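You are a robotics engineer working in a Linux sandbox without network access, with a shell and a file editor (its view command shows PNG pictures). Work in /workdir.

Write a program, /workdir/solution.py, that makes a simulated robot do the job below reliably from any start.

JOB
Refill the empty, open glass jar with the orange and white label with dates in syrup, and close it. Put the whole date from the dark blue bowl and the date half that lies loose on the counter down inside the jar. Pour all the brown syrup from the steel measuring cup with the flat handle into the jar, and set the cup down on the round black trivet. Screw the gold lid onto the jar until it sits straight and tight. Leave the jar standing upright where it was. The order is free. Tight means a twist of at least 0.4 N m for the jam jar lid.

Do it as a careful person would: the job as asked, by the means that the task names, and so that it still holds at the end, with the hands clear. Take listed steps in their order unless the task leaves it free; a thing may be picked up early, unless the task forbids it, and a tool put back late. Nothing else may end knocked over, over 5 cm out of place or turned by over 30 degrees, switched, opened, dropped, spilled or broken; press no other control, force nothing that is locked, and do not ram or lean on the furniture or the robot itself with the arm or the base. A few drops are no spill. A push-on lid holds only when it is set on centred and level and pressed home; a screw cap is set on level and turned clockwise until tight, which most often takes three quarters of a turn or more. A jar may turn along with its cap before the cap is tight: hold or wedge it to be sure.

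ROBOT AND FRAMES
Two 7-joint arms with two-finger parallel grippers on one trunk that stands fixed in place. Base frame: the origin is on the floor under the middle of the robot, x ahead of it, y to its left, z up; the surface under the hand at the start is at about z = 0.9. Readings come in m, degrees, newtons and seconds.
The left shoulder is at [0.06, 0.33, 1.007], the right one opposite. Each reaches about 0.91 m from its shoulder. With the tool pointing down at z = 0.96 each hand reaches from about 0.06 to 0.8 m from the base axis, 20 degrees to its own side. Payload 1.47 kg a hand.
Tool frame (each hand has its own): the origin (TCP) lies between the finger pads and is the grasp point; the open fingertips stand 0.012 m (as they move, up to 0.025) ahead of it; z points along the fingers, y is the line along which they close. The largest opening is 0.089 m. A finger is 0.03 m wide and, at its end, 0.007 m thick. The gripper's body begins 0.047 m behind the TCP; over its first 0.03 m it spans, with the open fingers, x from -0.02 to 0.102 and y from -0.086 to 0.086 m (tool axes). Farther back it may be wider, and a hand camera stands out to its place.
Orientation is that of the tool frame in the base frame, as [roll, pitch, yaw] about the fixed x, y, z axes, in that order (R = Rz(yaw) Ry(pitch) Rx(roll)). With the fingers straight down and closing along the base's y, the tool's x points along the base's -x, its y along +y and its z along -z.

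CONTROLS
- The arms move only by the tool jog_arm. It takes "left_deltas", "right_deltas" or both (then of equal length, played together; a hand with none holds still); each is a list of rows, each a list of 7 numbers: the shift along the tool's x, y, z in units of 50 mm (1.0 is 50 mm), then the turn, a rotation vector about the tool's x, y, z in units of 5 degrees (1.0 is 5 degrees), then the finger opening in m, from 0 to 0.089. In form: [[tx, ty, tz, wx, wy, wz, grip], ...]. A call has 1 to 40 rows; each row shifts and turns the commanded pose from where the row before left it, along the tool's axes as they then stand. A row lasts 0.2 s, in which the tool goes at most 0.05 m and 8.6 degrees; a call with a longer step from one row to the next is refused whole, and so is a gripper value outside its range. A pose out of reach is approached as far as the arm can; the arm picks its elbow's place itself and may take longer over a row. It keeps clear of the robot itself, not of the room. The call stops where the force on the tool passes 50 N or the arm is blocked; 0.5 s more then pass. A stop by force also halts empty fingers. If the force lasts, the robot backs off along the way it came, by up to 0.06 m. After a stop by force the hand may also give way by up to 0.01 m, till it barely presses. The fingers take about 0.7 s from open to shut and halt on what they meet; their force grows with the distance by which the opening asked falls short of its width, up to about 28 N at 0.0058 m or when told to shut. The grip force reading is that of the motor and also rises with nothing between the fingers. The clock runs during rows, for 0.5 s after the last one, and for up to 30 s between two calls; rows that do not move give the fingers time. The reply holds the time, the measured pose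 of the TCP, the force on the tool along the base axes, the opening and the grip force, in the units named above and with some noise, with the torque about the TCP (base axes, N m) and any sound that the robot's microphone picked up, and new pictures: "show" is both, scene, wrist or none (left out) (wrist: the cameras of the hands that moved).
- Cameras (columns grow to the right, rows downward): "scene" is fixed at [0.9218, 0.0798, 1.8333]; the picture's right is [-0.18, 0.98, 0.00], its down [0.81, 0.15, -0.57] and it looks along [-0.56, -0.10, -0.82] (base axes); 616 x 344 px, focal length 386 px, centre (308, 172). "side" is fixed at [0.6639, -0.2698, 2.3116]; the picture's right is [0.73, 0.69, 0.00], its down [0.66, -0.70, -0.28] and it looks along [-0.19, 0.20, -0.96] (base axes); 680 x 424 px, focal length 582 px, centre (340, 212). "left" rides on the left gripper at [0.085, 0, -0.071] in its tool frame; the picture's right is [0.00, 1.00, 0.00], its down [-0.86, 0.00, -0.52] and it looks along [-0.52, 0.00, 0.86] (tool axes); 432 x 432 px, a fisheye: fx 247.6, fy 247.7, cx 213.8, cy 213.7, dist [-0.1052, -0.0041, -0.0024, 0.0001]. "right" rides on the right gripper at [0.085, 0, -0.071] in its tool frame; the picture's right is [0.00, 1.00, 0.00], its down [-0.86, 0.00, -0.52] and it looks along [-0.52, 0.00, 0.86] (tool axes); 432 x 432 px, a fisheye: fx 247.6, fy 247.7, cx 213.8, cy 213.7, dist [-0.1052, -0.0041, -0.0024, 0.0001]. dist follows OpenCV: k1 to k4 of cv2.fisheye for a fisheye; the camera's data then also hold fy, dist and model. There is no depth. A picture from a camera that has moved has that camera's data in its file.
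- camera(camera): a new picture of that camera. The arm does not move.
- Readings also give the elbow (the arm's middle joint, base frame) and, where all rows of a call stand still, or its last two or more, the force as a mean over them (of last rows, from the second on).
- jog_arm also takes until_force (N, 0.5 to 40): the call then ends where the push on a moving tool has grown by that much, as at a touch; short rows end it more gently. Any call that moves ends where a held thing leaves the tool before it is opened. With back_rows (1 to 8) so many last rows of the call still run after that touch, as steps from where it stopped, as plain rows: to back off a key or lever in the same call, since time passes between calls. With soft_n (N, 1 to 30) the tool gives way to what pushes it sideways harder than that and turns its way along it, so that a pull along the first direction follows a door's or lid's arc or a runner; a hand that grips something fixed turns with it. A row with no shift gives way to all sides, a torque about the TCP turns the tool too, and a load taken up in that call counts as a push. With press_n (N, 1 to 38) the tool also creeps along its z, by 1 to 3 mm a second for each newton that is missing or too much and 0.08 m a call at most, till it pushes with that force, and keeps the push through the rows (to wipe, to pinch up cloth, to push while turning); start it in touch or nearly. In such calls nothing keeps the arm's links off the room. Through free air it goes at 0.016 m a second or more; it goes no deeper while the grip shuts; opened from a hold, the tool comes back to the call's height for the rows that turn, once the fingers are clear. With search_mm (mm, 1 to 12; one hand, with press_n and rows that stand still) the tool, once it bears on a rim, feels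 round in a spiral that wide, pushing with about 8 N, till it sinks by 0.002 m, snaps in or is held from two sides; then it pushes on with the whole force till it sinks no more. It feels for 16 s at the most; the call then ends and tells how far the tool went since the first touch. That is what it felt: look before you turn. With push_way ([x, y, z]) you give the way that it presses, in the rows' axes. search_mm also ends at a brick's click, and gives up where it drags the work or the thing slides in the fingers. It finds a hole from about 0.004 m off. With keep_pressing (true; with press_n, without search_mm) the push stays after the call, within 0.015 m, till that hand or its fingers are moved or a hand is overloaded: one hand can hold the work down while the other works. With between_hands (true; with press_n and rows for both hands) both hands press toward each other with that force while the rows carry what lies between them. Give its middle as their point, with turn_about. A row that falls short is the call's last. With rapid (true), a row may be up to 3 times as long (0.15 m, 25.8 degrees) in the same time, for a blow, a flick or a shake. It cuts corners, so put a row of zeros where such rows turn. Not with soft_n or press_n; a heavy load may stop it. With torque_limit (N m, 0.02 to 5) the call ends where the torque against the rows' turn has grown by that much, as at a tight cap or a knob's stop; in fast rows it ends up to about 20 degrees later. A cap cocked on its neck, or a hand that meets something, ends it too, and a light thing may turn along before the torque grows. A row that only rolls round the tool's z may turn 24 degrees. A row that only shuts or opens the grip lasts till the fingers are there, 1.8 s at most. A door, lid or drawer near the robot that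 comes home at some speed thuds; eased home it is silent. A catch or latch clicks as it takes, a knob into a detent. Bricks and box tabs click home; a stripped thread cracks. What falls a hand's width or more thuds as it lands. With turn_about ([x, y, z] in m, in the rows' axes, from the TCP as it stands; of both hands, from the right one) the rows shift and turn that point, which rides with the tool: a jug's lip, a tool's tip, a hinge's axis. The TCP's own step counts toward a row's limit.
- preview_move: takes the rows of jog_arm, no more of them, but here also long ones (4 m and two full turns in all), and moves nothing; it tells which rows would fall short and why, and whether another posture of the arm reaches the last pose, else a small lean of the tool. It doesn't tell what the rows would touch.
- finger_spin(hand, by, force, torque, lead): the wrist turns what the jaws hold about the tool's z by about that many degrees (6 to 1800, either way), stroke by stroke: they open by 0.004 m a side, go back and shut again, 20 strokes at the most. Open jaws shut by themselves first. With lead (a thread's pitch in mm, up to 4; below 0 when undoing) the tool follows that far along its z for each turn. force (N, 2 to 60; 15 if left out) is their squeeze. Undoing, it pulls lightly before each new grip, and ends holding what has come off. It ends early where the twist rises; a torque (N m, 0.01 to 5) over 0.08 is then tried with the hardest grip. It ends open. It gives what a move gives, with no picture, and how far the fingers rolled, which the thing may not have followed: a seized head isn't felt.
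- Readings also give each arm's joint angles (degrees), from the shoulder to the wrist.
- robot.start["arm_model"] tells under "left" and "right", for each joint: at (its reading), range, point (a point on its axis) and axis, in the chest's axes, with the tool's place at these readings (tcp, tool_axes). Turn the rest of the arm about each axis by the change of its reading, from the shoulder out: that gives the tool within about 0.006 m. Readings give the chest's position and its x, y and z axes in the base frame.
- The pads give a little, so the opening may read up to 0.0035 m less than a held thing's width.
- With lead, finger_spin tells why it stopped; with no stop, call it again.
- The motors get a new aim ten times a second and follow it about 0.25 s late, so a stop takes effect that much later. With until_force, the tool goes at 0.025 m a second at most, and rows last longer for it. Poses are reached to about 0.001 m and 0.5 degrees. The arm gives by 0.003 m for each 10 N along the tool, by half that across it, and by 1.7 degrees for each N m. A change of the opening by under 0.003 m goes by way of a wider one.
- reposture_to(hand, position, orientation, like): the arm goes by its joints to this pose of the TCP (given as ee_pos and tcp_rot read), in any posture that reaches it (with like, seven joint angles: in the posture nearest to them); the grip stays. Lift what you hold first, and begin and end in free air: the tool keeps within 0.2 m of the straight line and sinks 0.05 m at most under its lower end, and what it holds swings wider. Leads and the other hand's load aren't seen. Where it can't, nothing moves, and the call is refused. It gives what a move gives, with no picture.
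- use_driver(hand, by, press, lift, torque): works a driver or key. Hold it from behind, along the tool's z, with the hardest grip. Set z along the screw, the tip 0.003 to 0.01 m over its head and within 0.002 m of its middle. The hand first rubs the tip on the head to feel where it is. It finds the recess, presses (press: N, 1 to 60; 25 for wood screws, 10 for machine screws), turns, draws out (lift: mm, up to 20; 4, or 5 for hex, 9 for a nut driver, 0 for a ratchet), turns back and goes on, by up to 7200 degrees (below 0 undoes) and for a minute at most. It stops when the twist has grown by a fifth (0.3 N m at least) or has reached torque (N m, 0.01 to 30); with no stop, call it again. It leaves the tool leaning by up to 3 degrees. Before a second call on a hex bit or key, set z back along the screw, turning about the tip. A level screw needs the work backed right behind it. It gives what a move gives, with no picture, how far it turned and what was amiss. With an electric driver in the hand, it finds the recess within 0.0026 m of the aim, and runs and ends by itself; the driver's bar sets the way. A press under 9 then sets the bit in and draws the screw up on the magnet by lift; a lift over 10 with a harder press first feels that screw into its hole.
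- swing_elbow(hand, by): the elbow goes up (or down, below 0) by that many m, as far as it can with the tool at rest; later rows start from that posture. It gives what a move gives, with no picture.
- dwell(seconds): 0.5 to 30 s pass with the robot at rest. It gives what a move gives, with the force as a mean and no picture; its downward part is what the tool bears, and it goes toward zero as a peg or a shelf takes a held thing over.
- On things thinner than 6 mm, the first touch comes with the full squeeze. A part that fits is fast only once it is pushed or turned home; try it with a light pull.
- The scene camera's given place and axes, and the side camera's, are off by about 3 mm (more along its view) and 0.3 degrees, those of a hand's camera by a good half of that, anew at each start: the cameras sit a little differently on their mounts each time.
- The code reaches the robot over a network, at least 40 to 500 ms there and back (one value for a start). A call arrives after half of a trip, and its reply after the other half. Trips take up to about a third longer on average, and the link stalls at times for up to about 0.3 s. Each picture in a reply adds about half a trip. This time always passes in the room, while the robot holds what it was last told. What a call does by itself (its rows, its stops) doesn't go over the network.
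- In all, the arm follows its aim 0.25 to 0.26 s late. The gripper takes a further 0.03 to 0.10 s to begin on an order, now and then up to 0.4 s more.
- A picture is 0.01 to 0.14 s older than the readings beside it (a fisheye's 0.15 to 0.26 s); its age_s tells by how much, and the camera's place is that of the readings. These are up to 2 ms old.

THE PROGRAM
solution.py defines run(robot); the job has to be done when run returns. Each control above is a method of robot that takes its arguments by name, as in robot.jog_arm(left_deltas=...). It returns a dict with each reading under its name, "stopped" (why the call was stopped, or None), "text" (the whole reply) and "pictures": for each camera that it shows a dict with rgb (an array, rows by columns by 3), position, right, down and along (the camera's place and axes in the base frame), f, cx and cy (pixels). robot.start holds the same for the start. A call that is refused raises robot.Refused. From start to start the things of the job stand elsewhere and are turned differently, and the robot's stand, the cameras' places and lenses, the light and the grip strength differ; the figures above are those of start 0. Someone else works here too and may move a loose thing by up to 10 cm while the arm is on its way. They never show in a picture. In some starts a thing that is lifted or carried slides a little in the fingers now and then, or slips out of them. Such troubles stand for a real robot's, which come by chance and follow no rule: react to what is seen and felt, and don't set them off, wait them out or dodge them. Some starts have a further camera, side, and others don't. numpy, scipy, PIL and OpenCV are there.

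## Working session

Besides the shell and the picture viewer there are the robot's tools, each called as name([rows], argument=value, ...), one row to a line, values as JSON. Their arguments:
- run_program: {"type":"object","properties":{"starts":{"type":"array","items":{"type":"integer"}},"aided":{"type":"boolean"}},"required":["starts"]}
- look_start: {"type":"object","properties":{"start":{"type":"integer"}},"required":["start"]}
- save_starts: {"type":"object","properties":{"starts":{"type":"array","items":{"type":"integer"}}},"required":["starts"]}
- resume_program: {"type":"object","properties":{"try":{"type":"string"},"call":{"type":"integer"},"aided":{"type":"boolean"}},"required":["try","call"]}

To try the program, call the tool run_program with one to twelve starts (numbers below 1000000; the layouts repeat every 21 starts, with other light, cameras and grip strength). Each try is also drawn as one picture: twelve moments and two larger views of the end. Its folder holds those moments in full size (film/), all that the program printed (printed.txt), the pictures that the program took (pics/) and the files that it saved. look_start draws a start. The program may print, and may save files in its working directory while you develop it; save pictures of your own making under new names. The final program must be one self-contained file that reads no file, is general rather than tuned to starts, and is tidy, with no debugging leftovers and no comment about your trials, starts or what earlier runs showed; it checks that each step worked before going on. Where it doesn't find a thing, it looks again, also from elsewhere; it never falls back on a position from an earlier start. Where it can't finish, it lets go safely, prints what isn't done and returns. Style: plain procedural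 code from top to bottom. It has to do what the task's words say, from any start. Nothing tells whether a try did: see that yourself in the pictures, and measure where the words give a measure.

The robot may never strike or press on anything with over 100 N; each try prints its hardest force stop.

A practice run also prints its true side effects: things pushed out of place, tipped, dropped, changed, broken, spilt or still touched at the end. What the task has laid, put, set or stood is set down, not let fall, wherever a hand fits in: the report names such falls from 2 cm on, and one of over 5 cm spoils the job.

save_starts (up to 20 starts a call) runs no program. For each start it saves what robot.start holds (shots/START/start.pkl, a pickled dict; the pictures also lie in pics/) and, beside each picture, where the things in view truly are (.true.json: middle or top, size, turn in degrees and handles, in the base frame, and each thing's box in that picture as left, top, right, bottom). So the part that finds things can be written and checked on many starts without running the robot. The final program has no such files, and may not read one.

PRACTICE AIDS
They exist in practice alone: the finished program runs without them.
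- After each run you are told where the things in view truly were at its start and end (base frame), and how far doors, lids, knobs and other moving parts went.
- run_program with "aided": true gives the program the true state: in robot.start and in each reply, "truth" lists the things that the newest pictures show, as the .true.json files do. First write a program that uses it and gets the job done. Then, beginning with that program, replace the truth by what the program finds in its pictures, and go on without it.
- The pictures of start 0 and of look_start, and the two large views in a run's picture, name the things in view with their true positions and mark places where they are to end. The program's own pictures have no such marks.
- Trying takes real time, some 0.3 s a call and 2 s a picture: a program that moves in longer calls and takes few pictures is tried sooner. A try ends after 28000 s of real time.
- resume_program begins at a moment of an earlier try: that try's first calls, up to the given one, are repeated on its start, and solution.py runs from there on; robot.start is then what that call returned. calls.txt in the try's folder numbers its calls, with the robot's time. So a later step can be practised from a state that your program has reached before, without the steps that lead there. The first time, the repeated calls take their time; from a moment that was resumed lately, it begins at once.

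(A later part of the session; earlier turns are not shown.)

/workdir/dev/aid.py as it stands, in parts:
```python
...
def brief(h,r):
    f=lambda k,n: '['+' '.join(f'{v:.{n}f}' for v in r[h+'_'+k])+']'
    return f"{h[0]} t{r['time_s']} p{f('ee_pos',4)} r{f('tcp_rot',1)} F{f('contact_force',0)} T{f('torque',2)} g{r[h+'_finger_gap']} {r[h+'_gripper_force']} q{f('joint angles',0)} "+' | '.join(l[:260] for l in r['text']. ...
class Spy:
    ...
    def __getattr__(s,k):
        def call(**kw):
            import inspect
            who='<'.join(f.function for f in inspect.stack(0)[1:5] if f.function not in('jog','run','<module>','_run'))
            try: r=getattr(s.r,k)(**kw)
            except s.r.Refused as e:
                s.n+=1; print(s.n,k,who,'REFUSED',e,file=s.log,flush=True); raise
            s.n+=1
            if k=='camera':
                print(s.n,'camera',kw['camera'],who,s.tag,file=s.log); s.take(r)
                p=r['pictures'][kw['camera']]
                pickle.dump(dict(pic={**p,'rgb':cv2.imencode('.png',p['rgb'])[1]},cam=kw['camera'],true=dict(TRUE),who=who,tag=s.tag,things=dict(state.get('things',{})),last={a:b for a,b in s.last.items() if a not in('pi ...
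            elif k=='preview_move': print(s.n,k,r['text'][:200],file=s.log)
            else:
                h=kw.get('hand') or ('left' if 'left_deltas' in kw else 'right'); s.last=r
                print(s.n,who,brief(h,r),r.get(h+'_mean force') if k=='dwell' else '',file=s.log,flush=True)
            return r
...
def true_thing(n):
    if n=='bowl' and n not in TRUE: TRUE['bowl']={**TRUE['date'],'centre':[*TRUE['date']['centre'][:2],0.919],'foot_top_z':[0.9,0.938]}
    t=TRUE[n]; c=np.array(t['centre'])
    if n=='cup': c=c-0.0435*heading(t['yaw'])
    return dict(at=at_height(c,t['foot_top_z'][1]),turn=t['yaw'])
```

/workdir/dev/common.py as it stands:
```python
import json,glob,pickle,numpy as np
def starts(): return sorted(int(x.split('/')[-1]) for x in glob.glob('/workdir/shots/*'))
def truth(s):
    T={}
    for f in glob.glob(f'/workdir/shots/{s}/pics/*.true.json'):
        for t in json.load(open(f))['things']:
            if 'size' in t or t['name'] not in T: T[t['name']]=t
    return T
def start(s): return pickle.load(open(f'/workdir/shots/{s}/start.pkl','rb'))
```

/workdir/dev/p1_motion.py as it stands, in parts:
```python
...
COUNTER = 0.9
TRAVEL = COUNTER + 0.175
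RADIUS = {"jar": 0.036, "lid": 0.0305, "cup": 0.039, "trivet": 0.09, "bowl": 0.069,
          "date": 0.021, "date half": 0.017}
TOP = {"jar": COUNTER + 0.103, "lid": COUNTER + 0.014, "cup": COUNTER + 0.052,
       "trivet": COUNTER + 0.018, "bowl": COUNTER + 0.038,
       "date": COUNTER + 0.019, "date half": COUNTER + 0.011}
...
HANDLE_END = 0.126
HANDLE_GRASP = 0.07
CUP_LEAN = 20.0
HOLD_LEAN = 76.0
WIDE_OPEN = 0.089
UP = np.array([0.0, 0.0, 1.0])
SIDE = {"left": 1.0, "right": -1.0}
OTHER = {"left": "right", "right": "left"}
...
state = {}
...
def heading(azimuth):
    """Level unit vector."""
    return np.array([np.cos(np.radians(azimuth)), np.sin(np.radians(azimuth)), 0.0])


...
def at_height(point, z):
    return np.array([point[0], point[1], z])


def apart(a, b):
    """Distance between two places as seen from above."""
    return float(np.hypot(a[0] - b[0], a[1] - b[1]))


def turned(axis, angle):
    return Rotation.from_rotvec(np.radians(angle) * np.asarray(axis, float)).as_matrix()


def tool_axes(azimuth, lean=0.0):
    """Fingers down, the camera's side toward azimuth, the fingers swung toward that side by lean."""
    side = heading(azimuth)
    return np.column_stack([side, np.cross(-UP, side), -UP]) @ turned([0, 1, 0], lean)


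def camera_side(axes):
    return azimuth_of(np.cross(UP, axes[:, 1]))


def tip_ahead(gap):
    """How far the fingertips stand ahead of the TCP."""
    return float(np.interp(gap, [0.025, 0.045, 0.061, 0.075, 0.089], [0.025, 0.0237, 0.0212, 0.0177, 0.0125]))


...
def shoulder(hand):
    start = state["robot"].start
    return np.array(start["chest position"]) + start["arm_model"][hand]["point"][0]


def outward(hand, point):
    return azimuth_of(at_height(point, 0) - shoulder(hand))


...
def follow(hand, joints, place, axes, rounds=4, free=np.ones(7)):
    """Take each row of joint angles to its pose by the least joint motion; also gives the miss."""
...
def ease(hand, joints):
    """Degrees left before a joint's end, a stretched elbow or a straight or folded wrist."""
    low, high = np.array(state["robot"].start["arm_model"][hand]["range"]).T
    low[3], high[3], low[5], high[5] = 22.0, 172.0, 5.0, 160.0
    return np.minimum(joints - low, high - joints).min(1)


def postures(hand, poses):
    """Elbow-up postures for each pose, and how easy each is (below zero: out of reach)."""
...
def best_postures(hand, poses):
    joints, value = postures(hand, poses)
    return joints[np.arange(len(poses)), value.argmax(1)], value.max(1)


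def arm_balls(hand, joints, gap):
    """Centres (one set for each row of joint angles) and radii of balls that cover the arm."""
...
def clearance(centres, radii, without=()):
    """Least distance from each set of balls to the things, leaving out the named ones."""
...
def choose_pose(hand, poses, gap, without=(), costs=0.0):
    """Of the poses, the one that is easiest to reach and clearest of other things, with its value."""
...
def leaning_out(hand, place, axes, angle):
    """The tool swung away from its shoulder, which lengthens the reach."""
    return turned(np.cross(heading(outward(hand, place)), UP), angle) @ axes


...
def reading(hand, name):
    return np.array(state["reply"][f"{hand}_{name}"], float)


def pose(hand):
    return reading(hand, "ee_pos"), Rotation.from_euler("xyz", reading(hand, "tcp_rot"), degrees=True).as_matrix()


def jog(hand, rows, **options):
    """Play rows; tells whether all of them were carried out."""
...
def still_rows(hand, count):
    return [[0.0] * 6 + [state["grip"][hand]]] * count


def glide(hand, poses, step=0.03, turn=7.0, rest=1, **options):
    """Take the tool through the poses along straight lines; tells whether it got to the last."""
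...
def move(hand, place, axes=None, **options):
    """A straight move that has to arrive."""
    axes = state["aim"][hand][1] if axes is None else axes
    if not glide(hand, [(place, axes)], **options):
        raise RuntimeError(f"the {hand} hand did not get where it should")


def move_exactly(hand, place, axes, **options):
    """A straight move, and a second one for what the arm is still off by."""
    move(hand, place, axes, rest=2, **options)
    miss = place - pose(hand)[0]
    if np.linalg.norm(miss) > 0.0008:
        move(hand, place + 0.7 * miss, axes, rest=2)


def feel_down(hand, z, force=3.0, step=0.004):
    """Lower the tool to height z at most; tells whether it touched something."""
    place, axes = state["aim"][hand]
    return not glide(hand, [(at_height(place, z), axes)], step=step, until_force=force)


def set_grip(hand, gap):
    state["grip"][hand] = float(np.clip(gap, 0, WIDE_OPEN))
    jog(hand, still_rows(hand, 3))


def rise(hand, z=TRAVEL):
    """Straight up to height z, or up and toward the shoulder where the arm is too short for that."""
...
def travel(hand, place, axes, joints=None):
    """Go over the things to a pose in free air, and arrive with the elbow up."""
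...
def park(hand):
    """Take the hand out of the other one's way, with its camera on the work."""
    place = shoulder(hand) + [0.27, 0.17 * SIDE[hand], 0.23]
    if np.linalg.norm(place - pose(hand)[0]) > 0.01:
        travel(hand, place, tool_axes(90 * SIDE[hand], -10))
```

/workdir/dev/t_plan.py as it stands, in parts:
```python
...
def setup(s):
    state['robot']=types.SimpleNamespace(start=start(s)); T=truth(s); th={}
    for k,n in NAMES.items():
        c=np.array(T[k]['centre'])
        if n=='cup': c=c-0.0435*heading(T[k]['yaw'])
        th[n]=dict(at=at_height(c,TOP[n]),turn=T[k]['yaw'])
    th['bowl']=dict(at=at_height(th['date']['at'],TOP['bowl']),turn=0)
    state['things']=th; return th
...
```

View /workdir/pics/a.png

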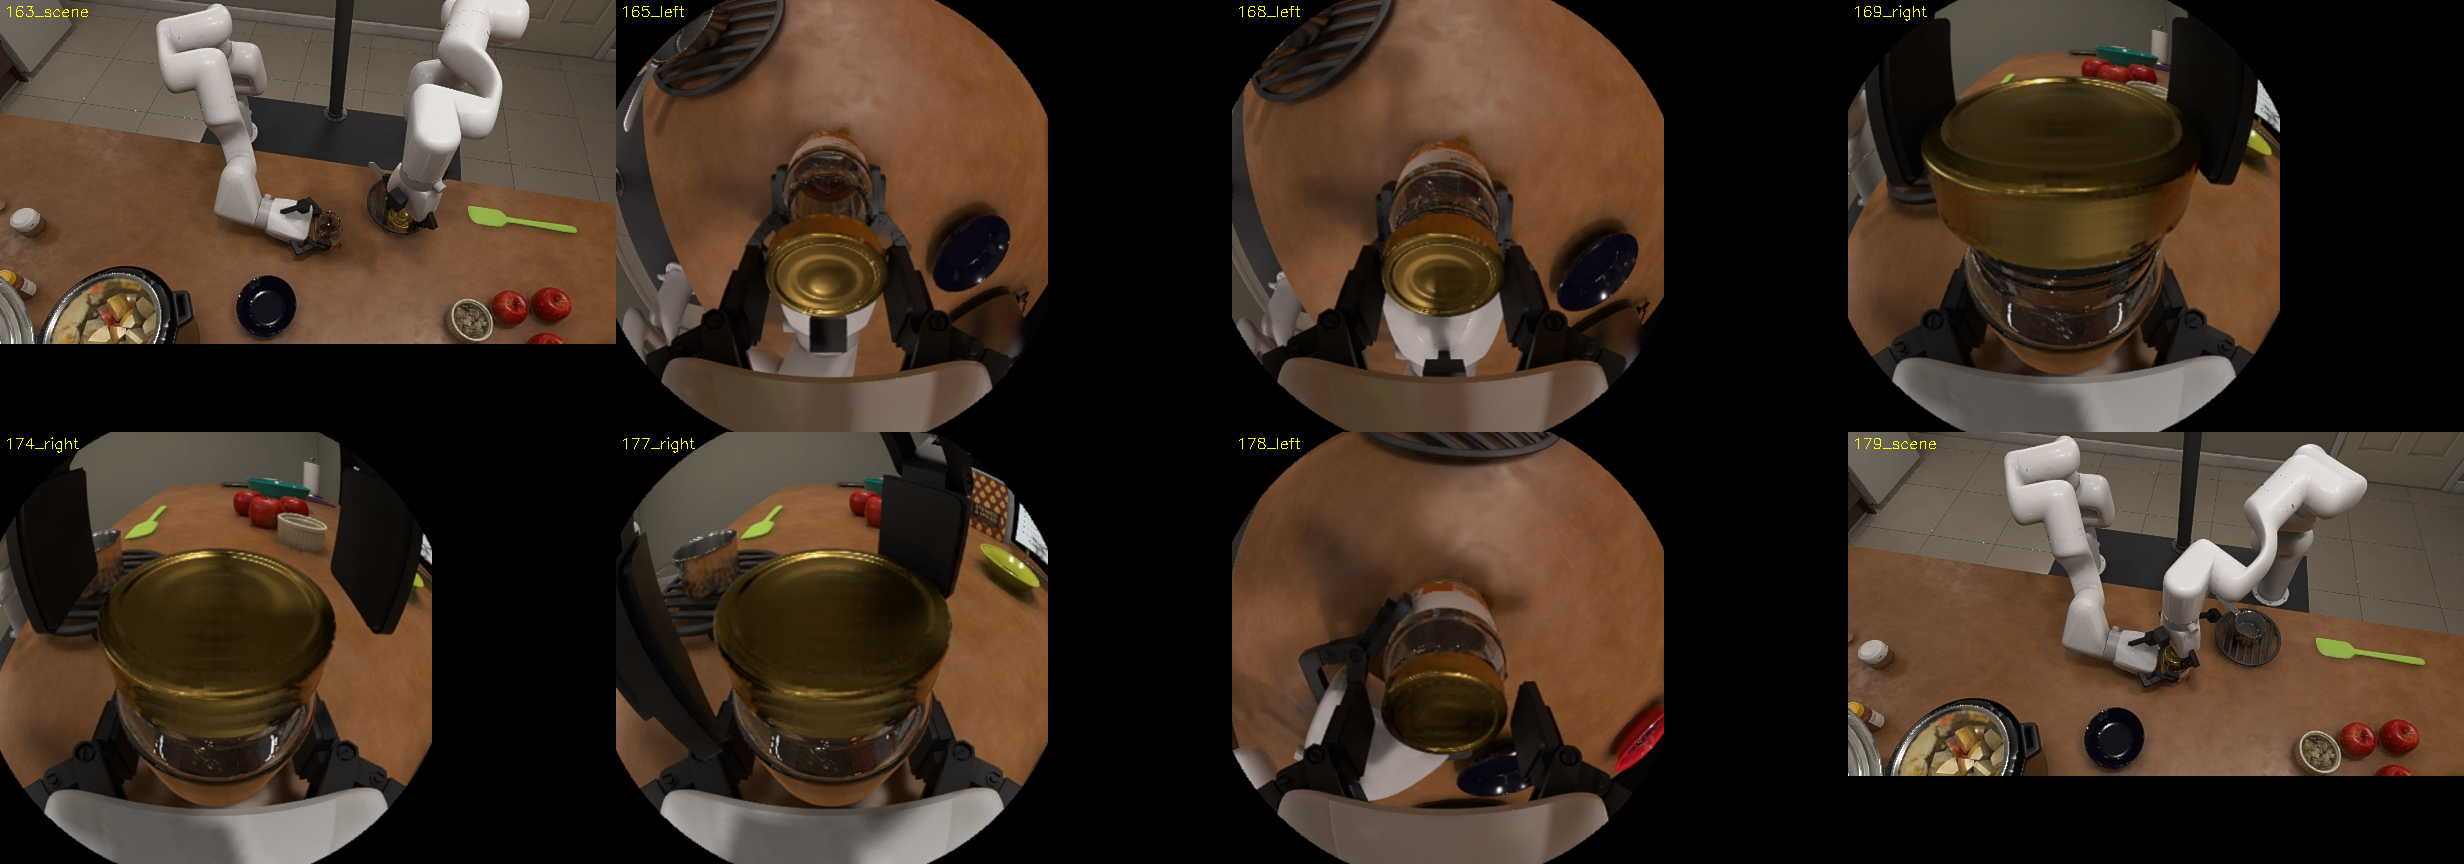

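```bash
cd /workdir/dev; sed -i "s/('jog','run','<module>','_run')/('jog','run','<module>','_run','glide','_run_code','_run_module_as_main','main')/" aid.py; cat > e7.py <<'E'
def run(robot):
    robot=Spy(robot)
    state.update(robot=robot,reply=robot.start,things={},aim={},grip={})
    for h in SIDE: state['aim'][h]=pose(h)
    state['grip']={'left':0.072,'right':0}
    T='left';H='right';A=90; jar=np.array([0.492,0.052,1.016])
    move_exactly(T,jar,tool_axes(A+40))
    for i in range(6):
        set_grip(T,0)
        ok=jog(T,still_rows(T,2)+[[0,0,0,0,0,0.8,0]]*20,press_n=5,torque_limit=0.25)
        robot.camera(camera=H)
        if not ok: break
        set_grip(T,0.072); state['aim'][T]=pose(T)
        move_exactly(T,jar,tool_axes(A+40),turn=8)
    set_grip(T,0.072); state['aim'][T]=pose(T)
    move_exactly(T,jar,tool_axes(A+40),turn=8); set_grip(T,0)
    for i in range(16):
        jog(T,[[0,0,0,0,0,0.3,0]]*3)
        if i%2: robot.camera(camera=H)
    set_grip(T,0.072); robot.camera(camera=H)
    print(' '*3000+'.')
E
cat p1_motion.py aid.py e7.py > ../solution.py; tail -4 ../runs/009*/calls.txt
```

```text
144 209.4 s jog_arm
145 209.4 s camera
146 209.5 s camera
147 209.6 s camera
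```

resume_program(try="009_start0", call=144, aided=true)

```text
start 0: the program ran to its end; ended at 275 s after 50 calls; force stops 0; side effects: jam jar is still touched; picture: runs/010_start0/film.png
truly, at the start (base frame, m): date middle [0.693, -0.058, 0.916], turned -90.0 degrees; orange marmalade jar middle [0.491, 0.052, 0.951], turned -177.0 degrees; date half middle [0.309, 0.081, 0.906], turned 168.0 degrees; measuring cup middle [0.455, -0.251, 0.926], turned 98.0 degrees; trivet middle [0.359, 0.233, 0.909], turned -5.0 degrees; jam jar lid middle [0.34, -0.1, 0.907], turned -90.0 degrees
truly, at the end (base frame, m): date middle [0.484, 0.046, 0.914], turned -38.0 degrees; orange marmalade jar middle [0.492, 0.052, 0.952], turned -179.0 degrees; date half middle [0.492, 0.072, 0.91], turned 176.0 degrees; measuring cup middle [0.328, 0.198, 0.944], turned -130.0 degrees; trivet middle [0.359, 0.233, 0.909], turned -5.0 degrees; jam jar lid middle [0.492, 0.052, 1.0], turned 89.0 degrees; date bowl middle [0.693, -0.058, 0.919], turned -90.0 degrees; oats dish middle [0.645, 0.4, 0.923], turned -90.0 degrees; vanilla bowl middle [0.816, 0.313, 0.919], turned -40.0 degrees; apple piece middle [0.791, -0.255, 1.031], turned -137.0 degrees; apple piece middle [0.765, -0.276, 1.047], turned -58.0 degrees; apple piece middle [0.802, -0.245, 1.05], turned -147.0 degrees; apple piece middle [0.827, -0.231, 1.048], turned -123.0 degrees; apple piece middle [0.772, -0.294, 1.025], turned -108.0 degrees
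                                                                                                                                                                                                                                                                                                                                                                                                                                                                                                                                                                                                                                                                                                                                                                                                                                                                                                                                                                                                                                                                                                                                                                                                                                                                                                                                                                                                                                                                                                                                                                                                                                                                                                                                                                                                                                                                                                                                                                                                                                                                                                                                                                                                                                                                                                                                                                                                                                                                                                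                                                                                                  .
```

```bash
cd /workdir/runs/010*; cut -c1-330 log.txt | sed -E 's/ q\[[^]]*\]//' | grep -v -E 'camera|# (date|cup|triv|bowl)' | tail -62
```

```text
      # jar [0.492, 0.052, 0.951] -178.0 0
      # lid [0.492, 0.052, 1.002] 0.0 0
1 move<move_exactly l t210.5 p[0.4923 0.0521 1.0164] r[-179.9 0.1 129.8] F[1 1 0] T[0.02 -0.01 0.00] g0.0724 0.0  
2 set_grip l t211.9 p[0.4923 0.0518 1.0165] r[179.9 -0.3 129.8] F[-0 -0 -0] T[-0.01 0.01 -0.02] g0.0605 27.8  
3  l t216.8 p[0.4917 0.0516 1.0158] r[179.9 -0.2 50.2] F[-2 1 3] T[0.00 0.06 0.07] g0.0605 27.6  
      # lid [0.492, 0.052, 1.002] -80.0 0
5 set_grip l t218.3 p[0.4918 0.0518 1.0131] r[-180.0 -0.2 49.8] F[0 -1 0] T[0.00 0.00 0.01] g0.0726 0.0  
6 move<move_exactly l t221.4 p[0.4923 0.0517 1.0161] r[-179.9 -0.2 130.3] F[0 -1 -0] T[0.00 0.02 0.03] g0.0726 0.1  
7 set_grip l t222.8 p[0.4925 0.0519 1.0163] r[179.9 -0.2 130.3] F[0 0 -0] T[0.00 0.01 -0.03] g0.0606 27.2  
8  l t227.7 p[0.4916 0.0514 1.0154] r[179.9 -0.1 50.3] F[0 1 5] T[0.12 0.11 0.03] g0.0606 27.5  
      # lid [0.492, 0.052, 1.001] -160.0 0
10 set_grip l t229.6 p[0.4914 0.0515 1.0154] r[179.9 -0.1 50.3] F[0 0 1] T[0.01 0.02 -0.01] g0.0715 0.0  
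11 move<move_exactly l t232.5 p[0.4932 0.0517 1.0136] r[-179.9 0.1 129.8] F[1 -0 -1] T[-0.01 -0.01 0.00] g0.0715 0.1  
12 move<move_exactly l t233.7 p[0.4930 0.0521 1.0149] r[-179.9 0.1 129.8] F[1 0 0] T[-0.02 0.01 -0.02] g0.0715 0.1  
13 set_grip l t235.0 p[0.4925 0.0519 1.0152] r[-179.8 0.1 129.7] F[0 -1 1] T[0.01 0.00 -0.03] g0.061 27.6  
14  l t240.0 p[0.4920 0.0514 1.0142] r[-179.7 0.2 49.7] F[-4 -0 5] T[0.00 0.08 0.05] g0.061 27.6  
      # lid [0.492, 0.052, 1.0] 120.0 0
16 set_grip l t241.8 p[0.4918 0.0514 1.0141] r[-179.7 0.2 49.8] F[1 1 0] T[0.01 0.01 0.02] g0.0721 0.0  
17 move<move_exactly l t245.0 p[0.4929 0.0527 1.0139] r[180.0 0.1 129.9] F[-0 -0 1] T[-0.01 0.03 -0.01] g0.0721 0.0  
18 move<move_exactly l t246.2 p[0.4917 0.0515 1.0152] r[180.0 0.1 129.9] F[-0 0 0] T[0.03 0.01 0.01] g0.0721 0.0  
19 set_grip l t247.5 p[0.4920 0.0518 1.0155] r[179.8 0.1 129.9] F[1 -0 -0] T[0.01 0.00 0.00] g0.0612 27.7  
20  l t249.3 p[0.4920 0.0516 1.0154] r[179.8 0.3 118.9] F[-1 0 -0] T[-0.01 0.00 -0.22] g0.0612 28.0 stopped in row 6 (left hand): the torque grew by the amount asked; the commanded pose is now the measured one 
      # lid [0.492, 0.052, 1.0] 110.0 0
22 set_grip l t250.9 p[0.4921 0.0516 1.0153] r[179.8 0.3 119.4] F[1 0 0] T[-0.04 0.01 -0.02] g0.072 0.0  
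23 move<move_exactly l t252.3 p[0.4920 0.0518 1.0167] r[-179.7 0.0 129.8] F[0 -0 -1] T[-0.02 0.01 -0.02] g0.072 0.0  
24 set_grip l t253.7 p[0.4923 0.0520 1.0168] r[-179.9 0.1 129.8] F[1 0 1] T[0.00 0.00 -0.03] g0.0608 27.6  
25  l t254.8 p[0.4924 0.0522 1.0168] r[-179.9 0.1 126.1] F[-0 -0 -1] T[0.04 0.02 0.42] g0.0608 28.1  
26  l t255.9 p[0.4922 0.0521 1.0168] r[-179.9 0.1 121.7] F[2 -0 2] T[-0.01 -0.03 0.52] g0.0608 27.8  
      # lid [0.492, 0.052, 1.0] 101.0 0
28  l t257.2 p[0.4923 0.0521 1.0167] r[-179.9 0.1 117.3] F[1 -1 2] T[0.00 -0.02 0.62] g0.0608 27.3  
29  l t258.4 p[0.4923 0.0520 1.0167] r[-179.9 0.1 113.2] F[0 -0 1] T[0.00 0.00 0.72] g0.0608 27.8  
      # lid [0.492, 0.052, 1.0] 93.0 0
31  l t259.6 p[0.4924 0.0520 1.0166] r[-179.9 0.2 108.7] F[0 -1 1] T[-0.10 -0.02 0.74] g0.0608 27.6  
32  l t260.9 p[0.4928 0.0529 1.0162] r[-180.0 -0.1 104.3] F[-2 1 2] T[0.05 0.00 0.80] g0.0612 27.3  
      # lid [0.493, 0.051, 1.0] 87.0 0
34  l t262.2 p[0.4923 0.0518 1.0162] r[179.9 -0.1 99.2] F[-2 -0 -0] T[-0.04 0.07 0.54] g0.0612 27.4  
35  l t263.3 p[0.4927 0.0519 1.0162] r[-180.0 -0.1 94.7] F[0 -1 -1] T[-0.09 0.00 0.59] g0.0608 27.9  
37  l t264.6 p[0.4928 0.0520 1.0161] r[180.0 0.0 90.5] F[0 0 2] T[-0.01 0.04 0.69] g0.0605 27.3  
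38  l t265.8 p[0.4927 0.0523 1.0161] r[180.0 0.1 86.7] F[1 0 1] T[-0.03 -0.01 0.93] g0.0605 26.5  
      # jar [0.493, 0.052, 0.951] 180.0 0
40  l t267.1 p[0.4924 0.0528 1.0161] r[179.9 0.1 82.6] F[2 1 -0] T[-0.02 0.02 1.15] g0.0605 28.1  
41  l t268.2 p[0.4924 0.0528 1.0160] r[180.0 -0.1 77.0] F[1 1 0] T[0.00 0.01 0.56] g0.0611 27.6  
      # jar [0.492, 0.051, 0.952] -180.0 0
43  l t269.4 p[0.4925 0.0523 1.0160] r[180.0 0.0 72.2] F[-1 -1 -0] T[-0.04 -0.01 0.57] g0.0611 28.1  
44  l t270.6 p[0.4924 0.0511 1.0161] r[179.9 0.1 67.8] F[-1 -2 -1] T[-0.02 0.00 0.55] g0.061 27.9  
46  l t271.9 p[0.4929 0.0531 1.0163] r[179.9 0.2 63.4] F[-0 -1 -1] T[-0.01 0.01 0.56] g0.0599 27.1  
47  l t273.0 p[0.4930 0.0536 1.0164] r[179.9 0.1 59.9] F[2 -0 0] T[0.01 0.01 1.06] g0.0599 26.4  
      # jar [0.492, 0.052, 0.952] 180.0 0
49 set_grip l t274.5 p[0.4921 0.0522 1.0165] r[179.9 0.1 57.9] F[0 -0 0] T[-0.01 -0.01 -0.05] g0.0723 0.0  
      # jar [0.492, 0.052, 0.952] -179.0 0
```

```bash
cd /workdir/dev
python3 - <<'E'
s=open('p1_motion.py').read()
s=s.replace('''    """A straight move, and a second one for what the arm is still off by."""
    move(hand, place, axes, rest=2, **options)
    miss = place - pose(hand)[0]
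    if np.linalg.norm(miss) > 0.0008:
        move(hand, place + 0.7 * miss, axes, rest=2)
''','''    """A straight move, and small ones after it for what the arm is still off by."""
    move(hand, place, axes, rest=2, **options)
    for allowed in (0.0008, 0.0012):
        miss = place - pose(hand)[0]
        if np.linalg.norm(miss) > allowed:
            state["aim"][hand] = (place - 0.8 * miss, axes)
            move(hand, place, axes, rest=2)
''')
open('p1_motion.py','w').write(s)
E
cat > p2b_looking.py <<'E'


# ---------------------------------------------------------------- looking

def take_picture(hand):
    picture = dict(state["robot"].camera(camera=hand)["pictures"][hand])
    picture["position"] = picture["position"] + pose(hand)[1] @ state["mount"][hand]
    return picture


def survey(names):
    """Find the named things in pictures from high above; from other places too if need be."""
    for ahead, aside, lean in ((0.42, 0.0, 6), (0.33, 0.05, 0), (0.46, -0.05, 22)):
        pictures = []
        for hand, y in (("right", -0.3), ("left", 0.1), ("left", 0.3), ("right", -0.1)):
            if apart(pose(OTHER[hand])[0], (ahead, y + aside)) < 0.27:
                park(OTHER[hand])
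            travel(hand, np.array([ahead, y + aside, COUNTER + 0.31]), tool_axes(0, lean))
            jog(hand, still_rows(hand, 1))
            pictures.append(take_picture(hand))
        found = find_things(pictures, names)
        state["things"].update(found)
        names = [name for name in names if name not in found]
        if not names:
            return
    raise RuntimeError(f"cannot find: {', '.join(names)}")


def camera_over(hand, place, azimuth):
    """Bring the hand's camera straight above a place, turned about as asked."""
    poses, costs = [], []
    for turn in np.arange(-160, 181, 20):
        for lean in (0, 12, 24):
            axes = leaning_out(hand, place, tool_axes(azimuth + turn), lean)
            poses.append((at_height(place - axes @ CAMERA_IN_HAND, TRAVEL), axes))
            costs.append(0.25 * abs(turn) + 0.6 * lean)
    (tcp, axes), value = choose_pose(hand, poses, state["grip"][hand], costs=np.array(costs))
    if not np.isfinite(value):
        raise RuntimeError(f"the {hand} camera cannot get there")
    travel(hand, tcp, axes)
    jog(hand, still_rows(hand, 2))


def look_down(hand, name, azimuth=None):
    """Measure a thing from straight above, following it if it has been moved."""
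    for _ in range(3):
        at = state["things"][name]["at"]
        camera_over(hand, at, outward(hand, at) if azimuth is None else azimuth)
        seen = find_near(take_picture(hand), name, 0.12)
        if seen is None:
            state["lost"].add(name)
            raise RuntimeError(f"the {name} is not where it was")
        state["things"][name] = seen
        if apart(seen["at"], at) < 0.012:
            return seen
    raise RuntimeError(f"the {name} does not stay in one place")


def confirm_unmoved(hand, name, allowed=0.004):
    """A last look, from where the hand is, before it goes to a thing."""
    seen = find_near(take_picture(hand), name, 0.02)
    if seen is None or apart(seen["at"], state["things"][name]["at"]) > allowed:
        raise RuntimeError(f"the {name} has moved")


def calibrate(hand):
    """Learn how the camera sits on its mount from two opposite views of the lid."""
    for _ in range(3):
        views = []
        for turn in (-80, 80):
            at = look_down(hand, "lid", outward(hand, state["things"]["lid"]["at"]) + turn)["at"]
            views.append((at[:2], pose(hand)[1][:2, :2]))
        offset = np.linalg.lstsq(views[0][1] - views[1][1], views[1][0] - views[0][0], rcond=None)[0]
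        if np.linalg.norm(offset) < 0.007:
            state["mount"][hand] = state["mount"][hand] + [*offset, 0]
            return
    raise RuntimeError(f"the views of the {hand} camera do not agree")
E
cat > p3_job.py <<'E'


# ---------------------------------------------------------------- the dates

def plan_pinch(hand, name, azimuths, gap, leans=(0, 6, 12, 18, 24)):
    """The pose in which the fingertips stand just above what a small thing lies on, and its value."""
    at = state["things"][name]["at"]
    floor = at[2] - (TOP[name] - COUNTER)
    ahead = tip_ahead(gap - 0.015)
    poses, costs = [], []
    for azimuth in azimuths:
        for lean in leans:
            axes = leaning_out(hand, at, tool_axes(azimuth), lean)
            low_corner = 0.015 * abs(axes[2, 0]) + (gap / 2 + 0.002) * abs(axes[2, 1])
            poses.append((at_height(at, floor + 0.0022 + low_corner) - ahead * axes[:, 2], axes))
            costs.append(2.5 * lean + (20 * max(0, -axes[1, 0]) if floor > COUNTER + 0.003 else 0))
    return choose_pose(hand, poses, gap, (name, "bowl"), np.array(costs))


def reach_around(hand, name, grasp, gap):
    """Bring the open fingers down on both sides of a thing."""
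    (place, axes), value = grasp
    if not np.isfinite(value):
        raise RuntimeError(f"the {hand} hand cannot get at the {name}")
    travel(hand, at_height(place, TRAVEL), axes)
    state["grip"][hand] = gap
    move_exactly(hand, place + 0.04 * UP, axes)
    confirm_unmoved(hand, name)
    if feel_down(hand, place[2]):
        if pose(hand)[0][2] > place[2] + 0.003:
            raise RuntimeError(f"the fingers met something beside the {name}")
        move(hand, pose(hand)[0] + 0.0015 * UP)


def holds(hand, narrowest, widest):
    return narrowest < reading(hand, "finger_gap") < widest and reading(hand, "gripper_force") > 1.5


def pinch_gently(hand):
    """Shut step by step until the fingers squeeze lightly: a full grip crushes a date."""
    for gap in (0.028, 0.0222, 0.019, 0.0158, 0.0126, 0.0094, 0.0062):
        set_grip(hand, gap)
        if reading(hand, "gripper_force") > 3.0:
            return True
    return False


def hand_for(name):
    """The hand that best reaches both a date and the jar."""
    thing = state["things"][name]
    values = {}
    for hand in SIDE:
        _, value = plan_pinch(hand, name, (thing["turn"], thing["turn"] + 180), DATE_GAP)
        values[hand] = value - 150 * max(0, apart(state["things"]["jar"]["at"], shoulder(hand)) - 0.55)
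    return max(values, key=values.get)


def put_in_jar(name):
    hand = hand_for(name)
    park(OTHER[hand])
    thing = state["things"][name]
    (_, axes), _ = plan_pinch(hand, name, (thing["turn"], thing["turn"] + 180), DATE_GAP)
    thing = look_down(hand, name, camera_side(axes))
    reach_around(hand, name, plan_pinch(hand, name, (thing["turn"], thing["turn"] + 180), DATE_GAP), DATE_GAP)
    if not pinch_gently(hand):
        raise RuntimeError(f"the fingers missed the {name}")
    rise(hand)
    if not holds(hand, 0.005, 0.04):
        raise RuntimeError(f"the {name} slipped out")

    mouth = look_down(hand, "jar")["at"]
    axes = state["aim"][hand][1]
    low_corner = 0.015 * abs(axes[2, 0]) + 0.02 * abs(axes[2, 1])
    place = mouth + (0.002 + low_corner) * UP - tip_ahead(0) * axes[:, 2]
    move_exactly(hand, at_height(place, TRAVEL), axes)
    confirm_unmoved(hand, "jar")
    move_exactly(hand, place + 0.012 * UP, axes, step=0.01)
    if feel_down(hand, place[2], force=2.0, step=0.002):
        move(hand, pose(hand)[0] + 0.0015 * UP)
    if not holds(hand, 0.005, 0.04):
        raise RuntimeError(f"the {name} slipped out")
    set_grip(hand, reading(hand, "finger_gap") + 0.006)
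    rise(hand)
    del state["things"][name]
    look_down(hand, "jar")


# ---------------------------------------------------------------- the syrup

def tool_for_cup(rim, azimuth, tilt=0.0):
    """The tool pose that puts the middle of the held cup's rim at a place, its lip toward azimuth."""
    offset, cup_axes = state["cup in hand"]
    axes = tool_axes(azimuth, -tilt) @ cup_axes.T
    return rim - axes @ offset, axes


def pour_pose(azimuth, tilt):
    """The lip stays over the near half of the jar's mouth and sinks as the cup tilts clear of the neck."""
    height = np.interp(tilt, [0, 40, 60, 80], [0.075, 0.038, 0.025, 0.018])
    lip = state["things"]["jar"]["at"] - 0.006 * heading(azimuth) + height * UP
    return tool_for_cup(lip - RADIUS["cup"] * tool_axes(azimuth, -tilt)[:, 0], azimuth, tilt)


def carry_poses(start, goal, turn, count=12):
    """From one pose to another, turning about the upright only, so that a cup stays level."""
    return [(start[0] + share * (goal[0] - start[0]), turned(UP, (share - 1) * turn) @ goal[1])
            for share in (1 - np.cos(np.linspace(0, np.pi, count + 1)[1:])) / 2]


def rate_paths(hand, joints, paths, without):
    """How easily and how clear of things the arm follows each path from its posture."""
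    least, room, farthest = np.full(len(paths), 30.0), np.full(len(paths), 0.02), np.zeros(len(paths))
    for poses in zip(*paths):
        places, axes = (np.array(part) for part in zip(*poses))
        joints, miss = follow(hand, joints, places, axes, 5)
        centres, radii = arm_balls(hand, joints, 0.02)
        least = np.minimum(least, np.where(miss < 0.002, ease(hand, joints), -100))
        room = np.minimum(room, clearance(centres, radii, without))
        room = np.minimum(room, (centres[:, :, 2] - radii).min(1) - COUNTER)
        farthest = np.maximum(farthest, (centres[:, :, 0] + radii).max(1))
    return np.where((least > 2) & (room > 0.005), least + 1000 * room - 400 * np.maximum(0, farthest - 0.55), -np.inf)


def plan_pour(hand, start, start_postures):
    """How far to turn the cup on its way to the jar, and from which of the postures."""
    azimuth = camera_side(start[1])
    turns = np.arange(-270, 271, 15)
    paths = [[start] + carry_poses(start, pour_pose(azimuth + turn, 0), turn)
             + [pour_pose(azimuth + turn, tilt) for tilt in np.linspace(0, FULL_TILT + 5, 12)] for turn in turns]
    value = rate_paths(hand, np.repeat(start_postures, len(turns), 0), paths * len(start_postures), ("cup",))
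    value = value.reshape(-1, len(turns)) - 0.03 * np.abs(turns)
    if not np.isfinite(value.max()):
        raise RuntimeError("the arm finds no way to pour")
    posture, turn = np.unravel_index(value.argmax(), value.shape)
    return turns[turn], start_postures[posture]


def plan_set_down(hand):
    """How far to turn the cup on its way to the trivet, and where on it the cup goes."""
    start = state["aim"][hand]
    azimuth = camera_side(start[1])
    trivet, jar = state["things"]["trivet"]["at"], state["things"]["jar"]["at"]
    choices, paths, costs = [], [], []
    for turn in np.arange(-270, 271, 15):
        for short in (0.0, 0.025):
            rim = trivet - short * heading(outward(hand, trivet)) + (TOP["cup"] - COUNTER) * UP
            above = tool_for_cup(at_height(rim, TRAVEL + 0.005), azimuth + turn)
            choices.append((turn, rim))
            paths.append(carry_poses(start, above, turn) + [tool_for_cup(rim, azimuth + turn)])
            handle_end = rim - HANDLE_END * heading(azimuth + turn)
            costs.append(0.01 * abs(turn) + 800 * short - 120 * min(0.25, apart(handle_end, jar)))
    joints = np.tile(reading(hand, "joint angles"), (len(paths), 1))
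    value = rate_paths(hand, joints, paths, ("cup", "trivet")) - costs
    if not np.isfinite(value.max()):
        raise RuntimeError("the arm finds no way to the trivet")
    return choices[value.argmax()]


def take_cup(hand):
    """Grip the handle by its edges, the camera over the cup, and lift it."""
    cup = look_down(hand, "cup", state["things"]["cup"]["turn"] + 180)
    cup_axes = turned([0, 1, 0], -CUP_LEAN)
    state["cup in hand"] = (cup_axes @ [HANDLE_GRASP, 0, 0], cup_axes)
    place, axes = tool_for_cup(cup["at"], cup["turn"] + 180)
    above = (at_height(place, TRAVEL + 0.005), axes)
    joints, value = postures(hand, [above])
    low, miss = follow(hand, joints[0], place, axes, 8)
    usable = (value[0] > 2) & (ease(hand, low) > 2) & (miss < 0.002)
    if not usable.any():
        raise RuntimeError("the cup's handle is out of reach")
    travel(hand, *above, plan_pour(hand, above, joints[0][usable])[1])
    state["grip"][hand] = 0.045
    move_exactly(hand, place + 0.045 * UP, axes)
    confirm_unmoved(hand, "cup")
    if feel_down(hand, place[2], force=2.0):
        raise RuntimeError("the fingers met something beside the cup's handle")
    set_grip(hand, 0.024)
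    set_grip(hand, 0)
    if not holds(hand, 0.012, 0.024):
        raise RuntimeError("the fingers missed the cup's handle")
    measure_held_cup(hand)
    glide(hand, carry_poses((place, axes), above, 0))


def pour_syrup():
    hand = "right"
    park(OTHER[hand])
    look_down(hand, "jar")
    take_cup(hand)
    measure_held_cup(hand)
    start = state["aim"][hand]
    turn, _ = plan_pour(hand, start, [reading(hand, "joint angles")])
    azimuth = camera_side(start[1]) + turn
    if not glide(hand, carry_poses(start, pour_pose(azimuth, 0), turn), step=0.02, turn=5):
        raise RuntimeError("the cup did not get to the jar")
    measure_held_cup(hand)
    tilt = 0
    for goal in (30, 55, 80, FULL_TILT):
        if not glide(hand, [pour_pose(azimuth, angle) for angle in np.arange(tilt, goal + 0.1, 2.5 if goal == 30 else 1.0)], rest=2):
            raise RuntimeError("the pour was cut short")
        tilt = goal
        measure_held_cup(hand)
    state["reply"] = state["robot"].dwell(seconds=4)
    glide(hand, [pour_pose(azimuth, angle) for angle in np.linspace(tilt, 0, 24)])
    measure_held_cup(hand)

    turn, rim = plan_set_down(hand)
    start = state["aim"][hand]
    azimuth = camera_side(start[1]) + turn
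    glide(hand, carry_poses(start, tool_for_cup(at_height(rim, TRAVEL + 0.005), azimuth), turn))
    measure_held_cup(hand)
    place, axes = tool_for_cup(rim, azimuth)
    move(hand, place + 0.015 * UP, axes, step=0.015)
    feel_down(hand, place[2] - 0.01, force=2.0, step=0.002)
    set_grip(hand, 0.04)
    rise(hand)
    state["things"]["cup"] = {"at": rim, "turn": azimuth + 180}
    look_down(hand, "cup", azimuth)


# ---------------------------------------------------------------- the lid

def hold_pose(azimuth):
    axes = tool_axes(azimuth, HOLD_LEAN)
    return at_height(state["things"]["jar"]["at"], COUNTER + 0.045) - 0.005 * axes[:, 2], axes


def plan_closing():
    """Which hand holds the jar and from which side, so that the other can turn the lid from above."""
    jar = state["things"]["jar"]["at"]
    azimuths = np.arange(-180, 180, 10)
    plans = []
    for holder, turner in OTHER.items():
        holding = [hold_pose(azimuth) for azimuth in azimuths]
        joints, hold_ease = best_postures(holder, [(at_height(place, TRAVEL), axes) for place, axes in holding])
        joints, miss = follow(holder, joints, *(np.array(part) for part in zip(*holding)), 8)
        hold_ease = np.where(miss < 0.002, np.minimum(hold_ease, ease(holder, joints)), -100)
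        centres, radii = arm_balls(holder, joints, WIDE_OPEN)
        room = clearance(centres, radii, ("jar", "lid"))
        room = np.minimum(room, (centres[:, -6:, 2] - radii[-6:]).min(1) - COUNTER)

        turning, turn_ease = best_postures(turner, [(jar + 0.04 * UP, tool_axes(azimuth)) for azimuth in azimuths])
        others, other_radii = arm_balls(turner, turning, WIDE_OPEN)
        between = np.linalg.norm(centres[:, :, None] - others[:, None, -8:], axis=3) - radii[:, None] - other_radii[-8:]
        room = np.minimum(room, between.min((1, 2)))
        roll_left = state["robot"].start["arm_model"][turner]["range"][6][1] - np.abs(turning[:, 6]) - STROKE / 2
        least = np.minimum(np.minimum(hold_ease, turn_ease), roll_left + 10)
        value = (np.minimum(least, 25) + 800 * np.minimum(room, 0.035)
                 - 400 * np.maximum(0, (centres[:, :, 0] + radii).max(1) - 0.58))
        value[(least < 3) | (room < 0.004)] = -np.inf
        plans += [(value[i], holder, azimuth, turning[i]) for i, azimuth in enumerate(azimuths)]
    value, holder, azimuth, turning = max(plans, key=lambda plan: plan[0])
    if not np.isfinite(value):
        raise RuntimeError("no hand can get at the jar's side")
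    return holder, azimuth, turning


def take_lid(hand):
    azimuths = outward(hand, state["things"]["lid"]["at"]) + np.array([0, 30, -30, 60, -60, 90, -90, 120, -120, 150, -150])
    (_, axes), _ = plan_pinch(hand, "lid", azimuths, LID_GAP, leans=(0,))
    look_down(hand, "lid", camera_side(axes))
    reach_around(hand, "lid", plan_pinch(hand, "lid", azimuths, LID_GAP, leans=(0,)), LID_GAP)
    set_grip(hand, 0)
    rise(hand)
    if not holds(hand, 0.055, 0.066):
        raise RuntimeError("the lid is not in the fingers")


def hold_jar(hand, azimuth):
    place, axes = hold_pose(azimuth)
    behind = place - 0.015 * heading(azimuth)
    set_grip(hand, WIDE_OPEN)
    travel(hand, at_height(behind, TRAVEL), axes)
    move_exactly(hand, at_height(behind, TOP["jar"] + 0.04), axes)
    confirm_unmoved(hand, "jar")
    if feel_down(hand, place[2], step=0.005):
        raise RuntimeError("the hand met something beside the jar")
    move_exactly(hand, place, axes, step=0.005)
    set_grip(hand, 0.075)
    set_grip(hand, 0)
    if not holds(hand, 0.066, 0.076):
        raise RuntimeError("the fingers missed the jar")


def close_jar():
    holder, azimuth, turning = plan_closing()
    hand = OTHER[holder]
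    park(holder)
    look_down(hand, "jar", azimuth)
    take_lid(hand)
    mouth = state["things"]["jar"]["at"]
    axes = tool_axes(azimuth)
    park(hand)
    hold_jar(holder, azimuth)
    high = at_height(mouth, TRAVEL + 0.05)
    travel(hand, high, axes, follow(hand, [turning], high, axes, 8)[0][0])
    lid = measure_held_lid(hand)
    seat = mouth + 0.007 * UP - axes @ lid
    move_exactly(hand, seat + 0.018 * UP, axes, step=0.02)
    feel_down(hand, seat[2] - 0.006, step=0.002)
    if pose(hand)[0][2] > seat[2] + 0.003:
        jog(hand, still_rows(hand, 5), press_n=6, search_mm=4)
    take_picture(holder)
    place = mouth + 0.013 * UP
    for _ in range(8):
        set_grip(hand, 0.072)
        state["aim"][hand] = pose(hand)
        move_exactly(hand, place, tool_axes(azimuth + STROKE / 2), turn=8)
        set_grip(hand, 0)
        if not jog(hand, still_rows(hand, 2) + [[0, 0, 0, 0, 0, 0.8, 0]] * int(STROKE / 4), press_n=5, torque_limit=0.25):
            break
    set_grip(hand, 0.072)
    state["aim"][hand] = pose(hand)
    move_exactly(hand, place, tool_axes(azimuth + STROKE / 2), turn=8)
    set_grip(hand, 0)
    for _ in range(14):
        jog(hand, [[0, 0, 0, 0, 0, 0.3, 0]] * 3)
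        if reading(hand, "torque")[2] > 0.6:
            break
    set_grip(hand, 0.075)
    state["aim"][hand] = pose(hand)
    rise(hand, TRAVEL + 0.05)
    park(hand)
    take_picture(holder)
    set_grip(holder, WIDE_OPEN)
    move(holder, hold_pose(azimuth)[0] - 0.015 * heading(azimuth), step=0.005)
    rise(holder)
    park(holder)
    look_down(hand, "jar")
    park(hand)


def run(robot):
    state.update(robot=robot, reply=robot.start, things={}, lost=set(),
                 grip=dict.fromkeys(SIDE, WIDE_OPEN), mount=dict.fromkeys(SIDE, np.zeros(3)))
    state["aim"] = {hand: pose(hand) for hand in SIDE}
    survey(list(TOP))
    for hand in ("right", "left"):
        park(OTHER[hand])
        calibrate(hand)
    put_in_jar("date half")
    put_in_jar("date")
    pour_syrup()
    close_jar()
E
python3 - <<'E'
s=open('/workdir/dev/p1_motion.py').read()
s=s.replace("WIDE_OPEN = 0.089\n","FULL_TILT = 112\nSTROKE = 72\nDATE_GAP = 0.04\nLID_GAP = 0.076\nWIDE_OPEN = 0.089\nCAMERA_IN_HAND = np.array([0.085, 0.0, -0.071])\n")
open('/workdir/dev/p1_motion.py','w').write(s)
E
cat > stub.py <<'E'
def find_things(pictures,names): return {n:true_thing(n) for n in names}
def find_near(picture,name,within):
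    open('c%03d.%s'%(state['robot'].n,name.replace(' ','_')),'w').close()
    return true_thing(name)
def measure_held_cup(hand): take_picture(hand)
def measure_held_lid(hand):
    take_picture(hand); p,R=pose(hand); return R.T@(true_thing('lid')['at']-p)
E
cat > wrap.py <<'E'
_run=run
def run(robot):
    _run(Spy(robot))
E
cat p1_motion.py p2b_looking.py p3_job.py aid.py stub.py wrap.py > ../solution.py
cat > t_plan2.py <<'E'
from t_plan import *
import t_plan
for s in starts():
    th=setup(s); t0=time.time(); h='right'; cup=th['cup']; del th['date'],th['date half']
    cup_axes = turned([0, 1, 0], -CUP_LEAN)
    state["cup in hand"] = (cup_axes @ [HANDLE_GRASP, 0, 0], cup_axes)
    place, axes = tool_for_cup(cup["at"], cup["turn"] + 180)
    above = (at_height(place, TRAVEL + 0.005), axes)
    joints, value = postures(h, [above]); low, miss = follow(h, joints[0], place, axes, 8)
    usable = (value[0] > 2) & (ease(h, low) > 2) & (miss < 0.002)
    try:
        turn,q=plan_pour(h,above,joints[0][usable]); az=camera_side(axes)+turn; e0=ease(h,q[None])[0]; q=q[None]; e=99; far=0
        for p,R in carry_poses(above,pour_pose(az,0),turn)+[pour_pose(az,t) for t in list(range(0,115,5))+list(range(110,-1,-5))]:
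            q,m=follow(h,q,p,R); e=min(e,ease(h,q)[0]); c,r=arm_balls(h,q,0.02); far=max(far,(c[0,:,0]+r).max())
        state['aim']={h:(p,R)}; state['reply']={'right_joint angles':q[0]}
        t2,rim=plan_set_down(h); th['cup']=dict(at=rim,turn=az+t2+180)
        H,a,tq=plan_closing()
        print(s,f"e0 {e0:.0f} turn {turn} az {az:.0f} e {e:.0f} far {far:.2f} | t2 {t2} off {apart(rim,th['trivet']['at']):.3f} | {H} {a} {tq[6]:.0f}  {time.time()-t0:.1f}s")
    except RuntimeError as x: print(s,x)
E
python3 t_plan2.py
```

```text
0 e0 61 turn 210 az 128 e 41 far 0.66 | t2 -120 off 0.000 | left 0 42  0.8s
1 e0 34 turn -90 az -68 e 29 far 0.48 | t2 45 off 0.000 | right -60 -7  0.8s
2 e0 45 turn 15 az 92 e 30 far 0.55 | t2 -75 off 0.000 | left 10 14  0.8s
3 e0 44 turn -105 az -54 e 33 far 0.57 | t2 60 off 0.000 | left 60 -6  0.8s
4 the arm finds no way to pour
5 e0 47 turn -165 az -42 e 24 far 0.66 | t2 75 off 0.000 | left 40 14  0.8s
6 e0 22 turn -45 az 119 e 22 far 0.62 | t2 -75 off 0.000 | left 0 42  0.8s
7 e0 46 turn 0 az -60 e 43 far 0.54 | t2 45 off 0.000 | left -100 123  0.9s
8 e0 32 turn 45 az -94 e 32 far 0.50 | t2 45 off 0.000 | left -100 121  0.8s
9 e0 12 turn 75 az -96 e 12 far 0.67 | t2 120 off 0.000 | left -100 121  0.6s
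10 e0 20 turn 75 az -81 e 17 far 0.56 | t2 120 off 0.000 | left -10 46  0.8s
11 the arm finds no way to pour
13 e0 26 turn -60 az 81 e 27 far 0.56 | t2 75 off 0.000 | left -20 43  0.9s
14 e0 29 turn 90 az 122 e 30 far 0.68 | t2 -120 off 0.000 | left 0 35  0.7s
15 the arm finds no way to pour
16 e0 49 turn 0 az -81 e 32 far 0.49 | t2 90 off 0.000 | left -10 51  0.8s
17 e0 19 turn -30 az 128 e 20 far 0.64 | t2 -75 off 0.000 | left -20 49  0.8s
18 e0 8 turn 75 az 252 e 9 far 0.69 | t2 75 off 0.000 | left -110 120  0.5s
19 e0 51 turn 0 az -75 e 33 far 0.55 | t2 75 off 0.000 | left 20 21  0.7s
```

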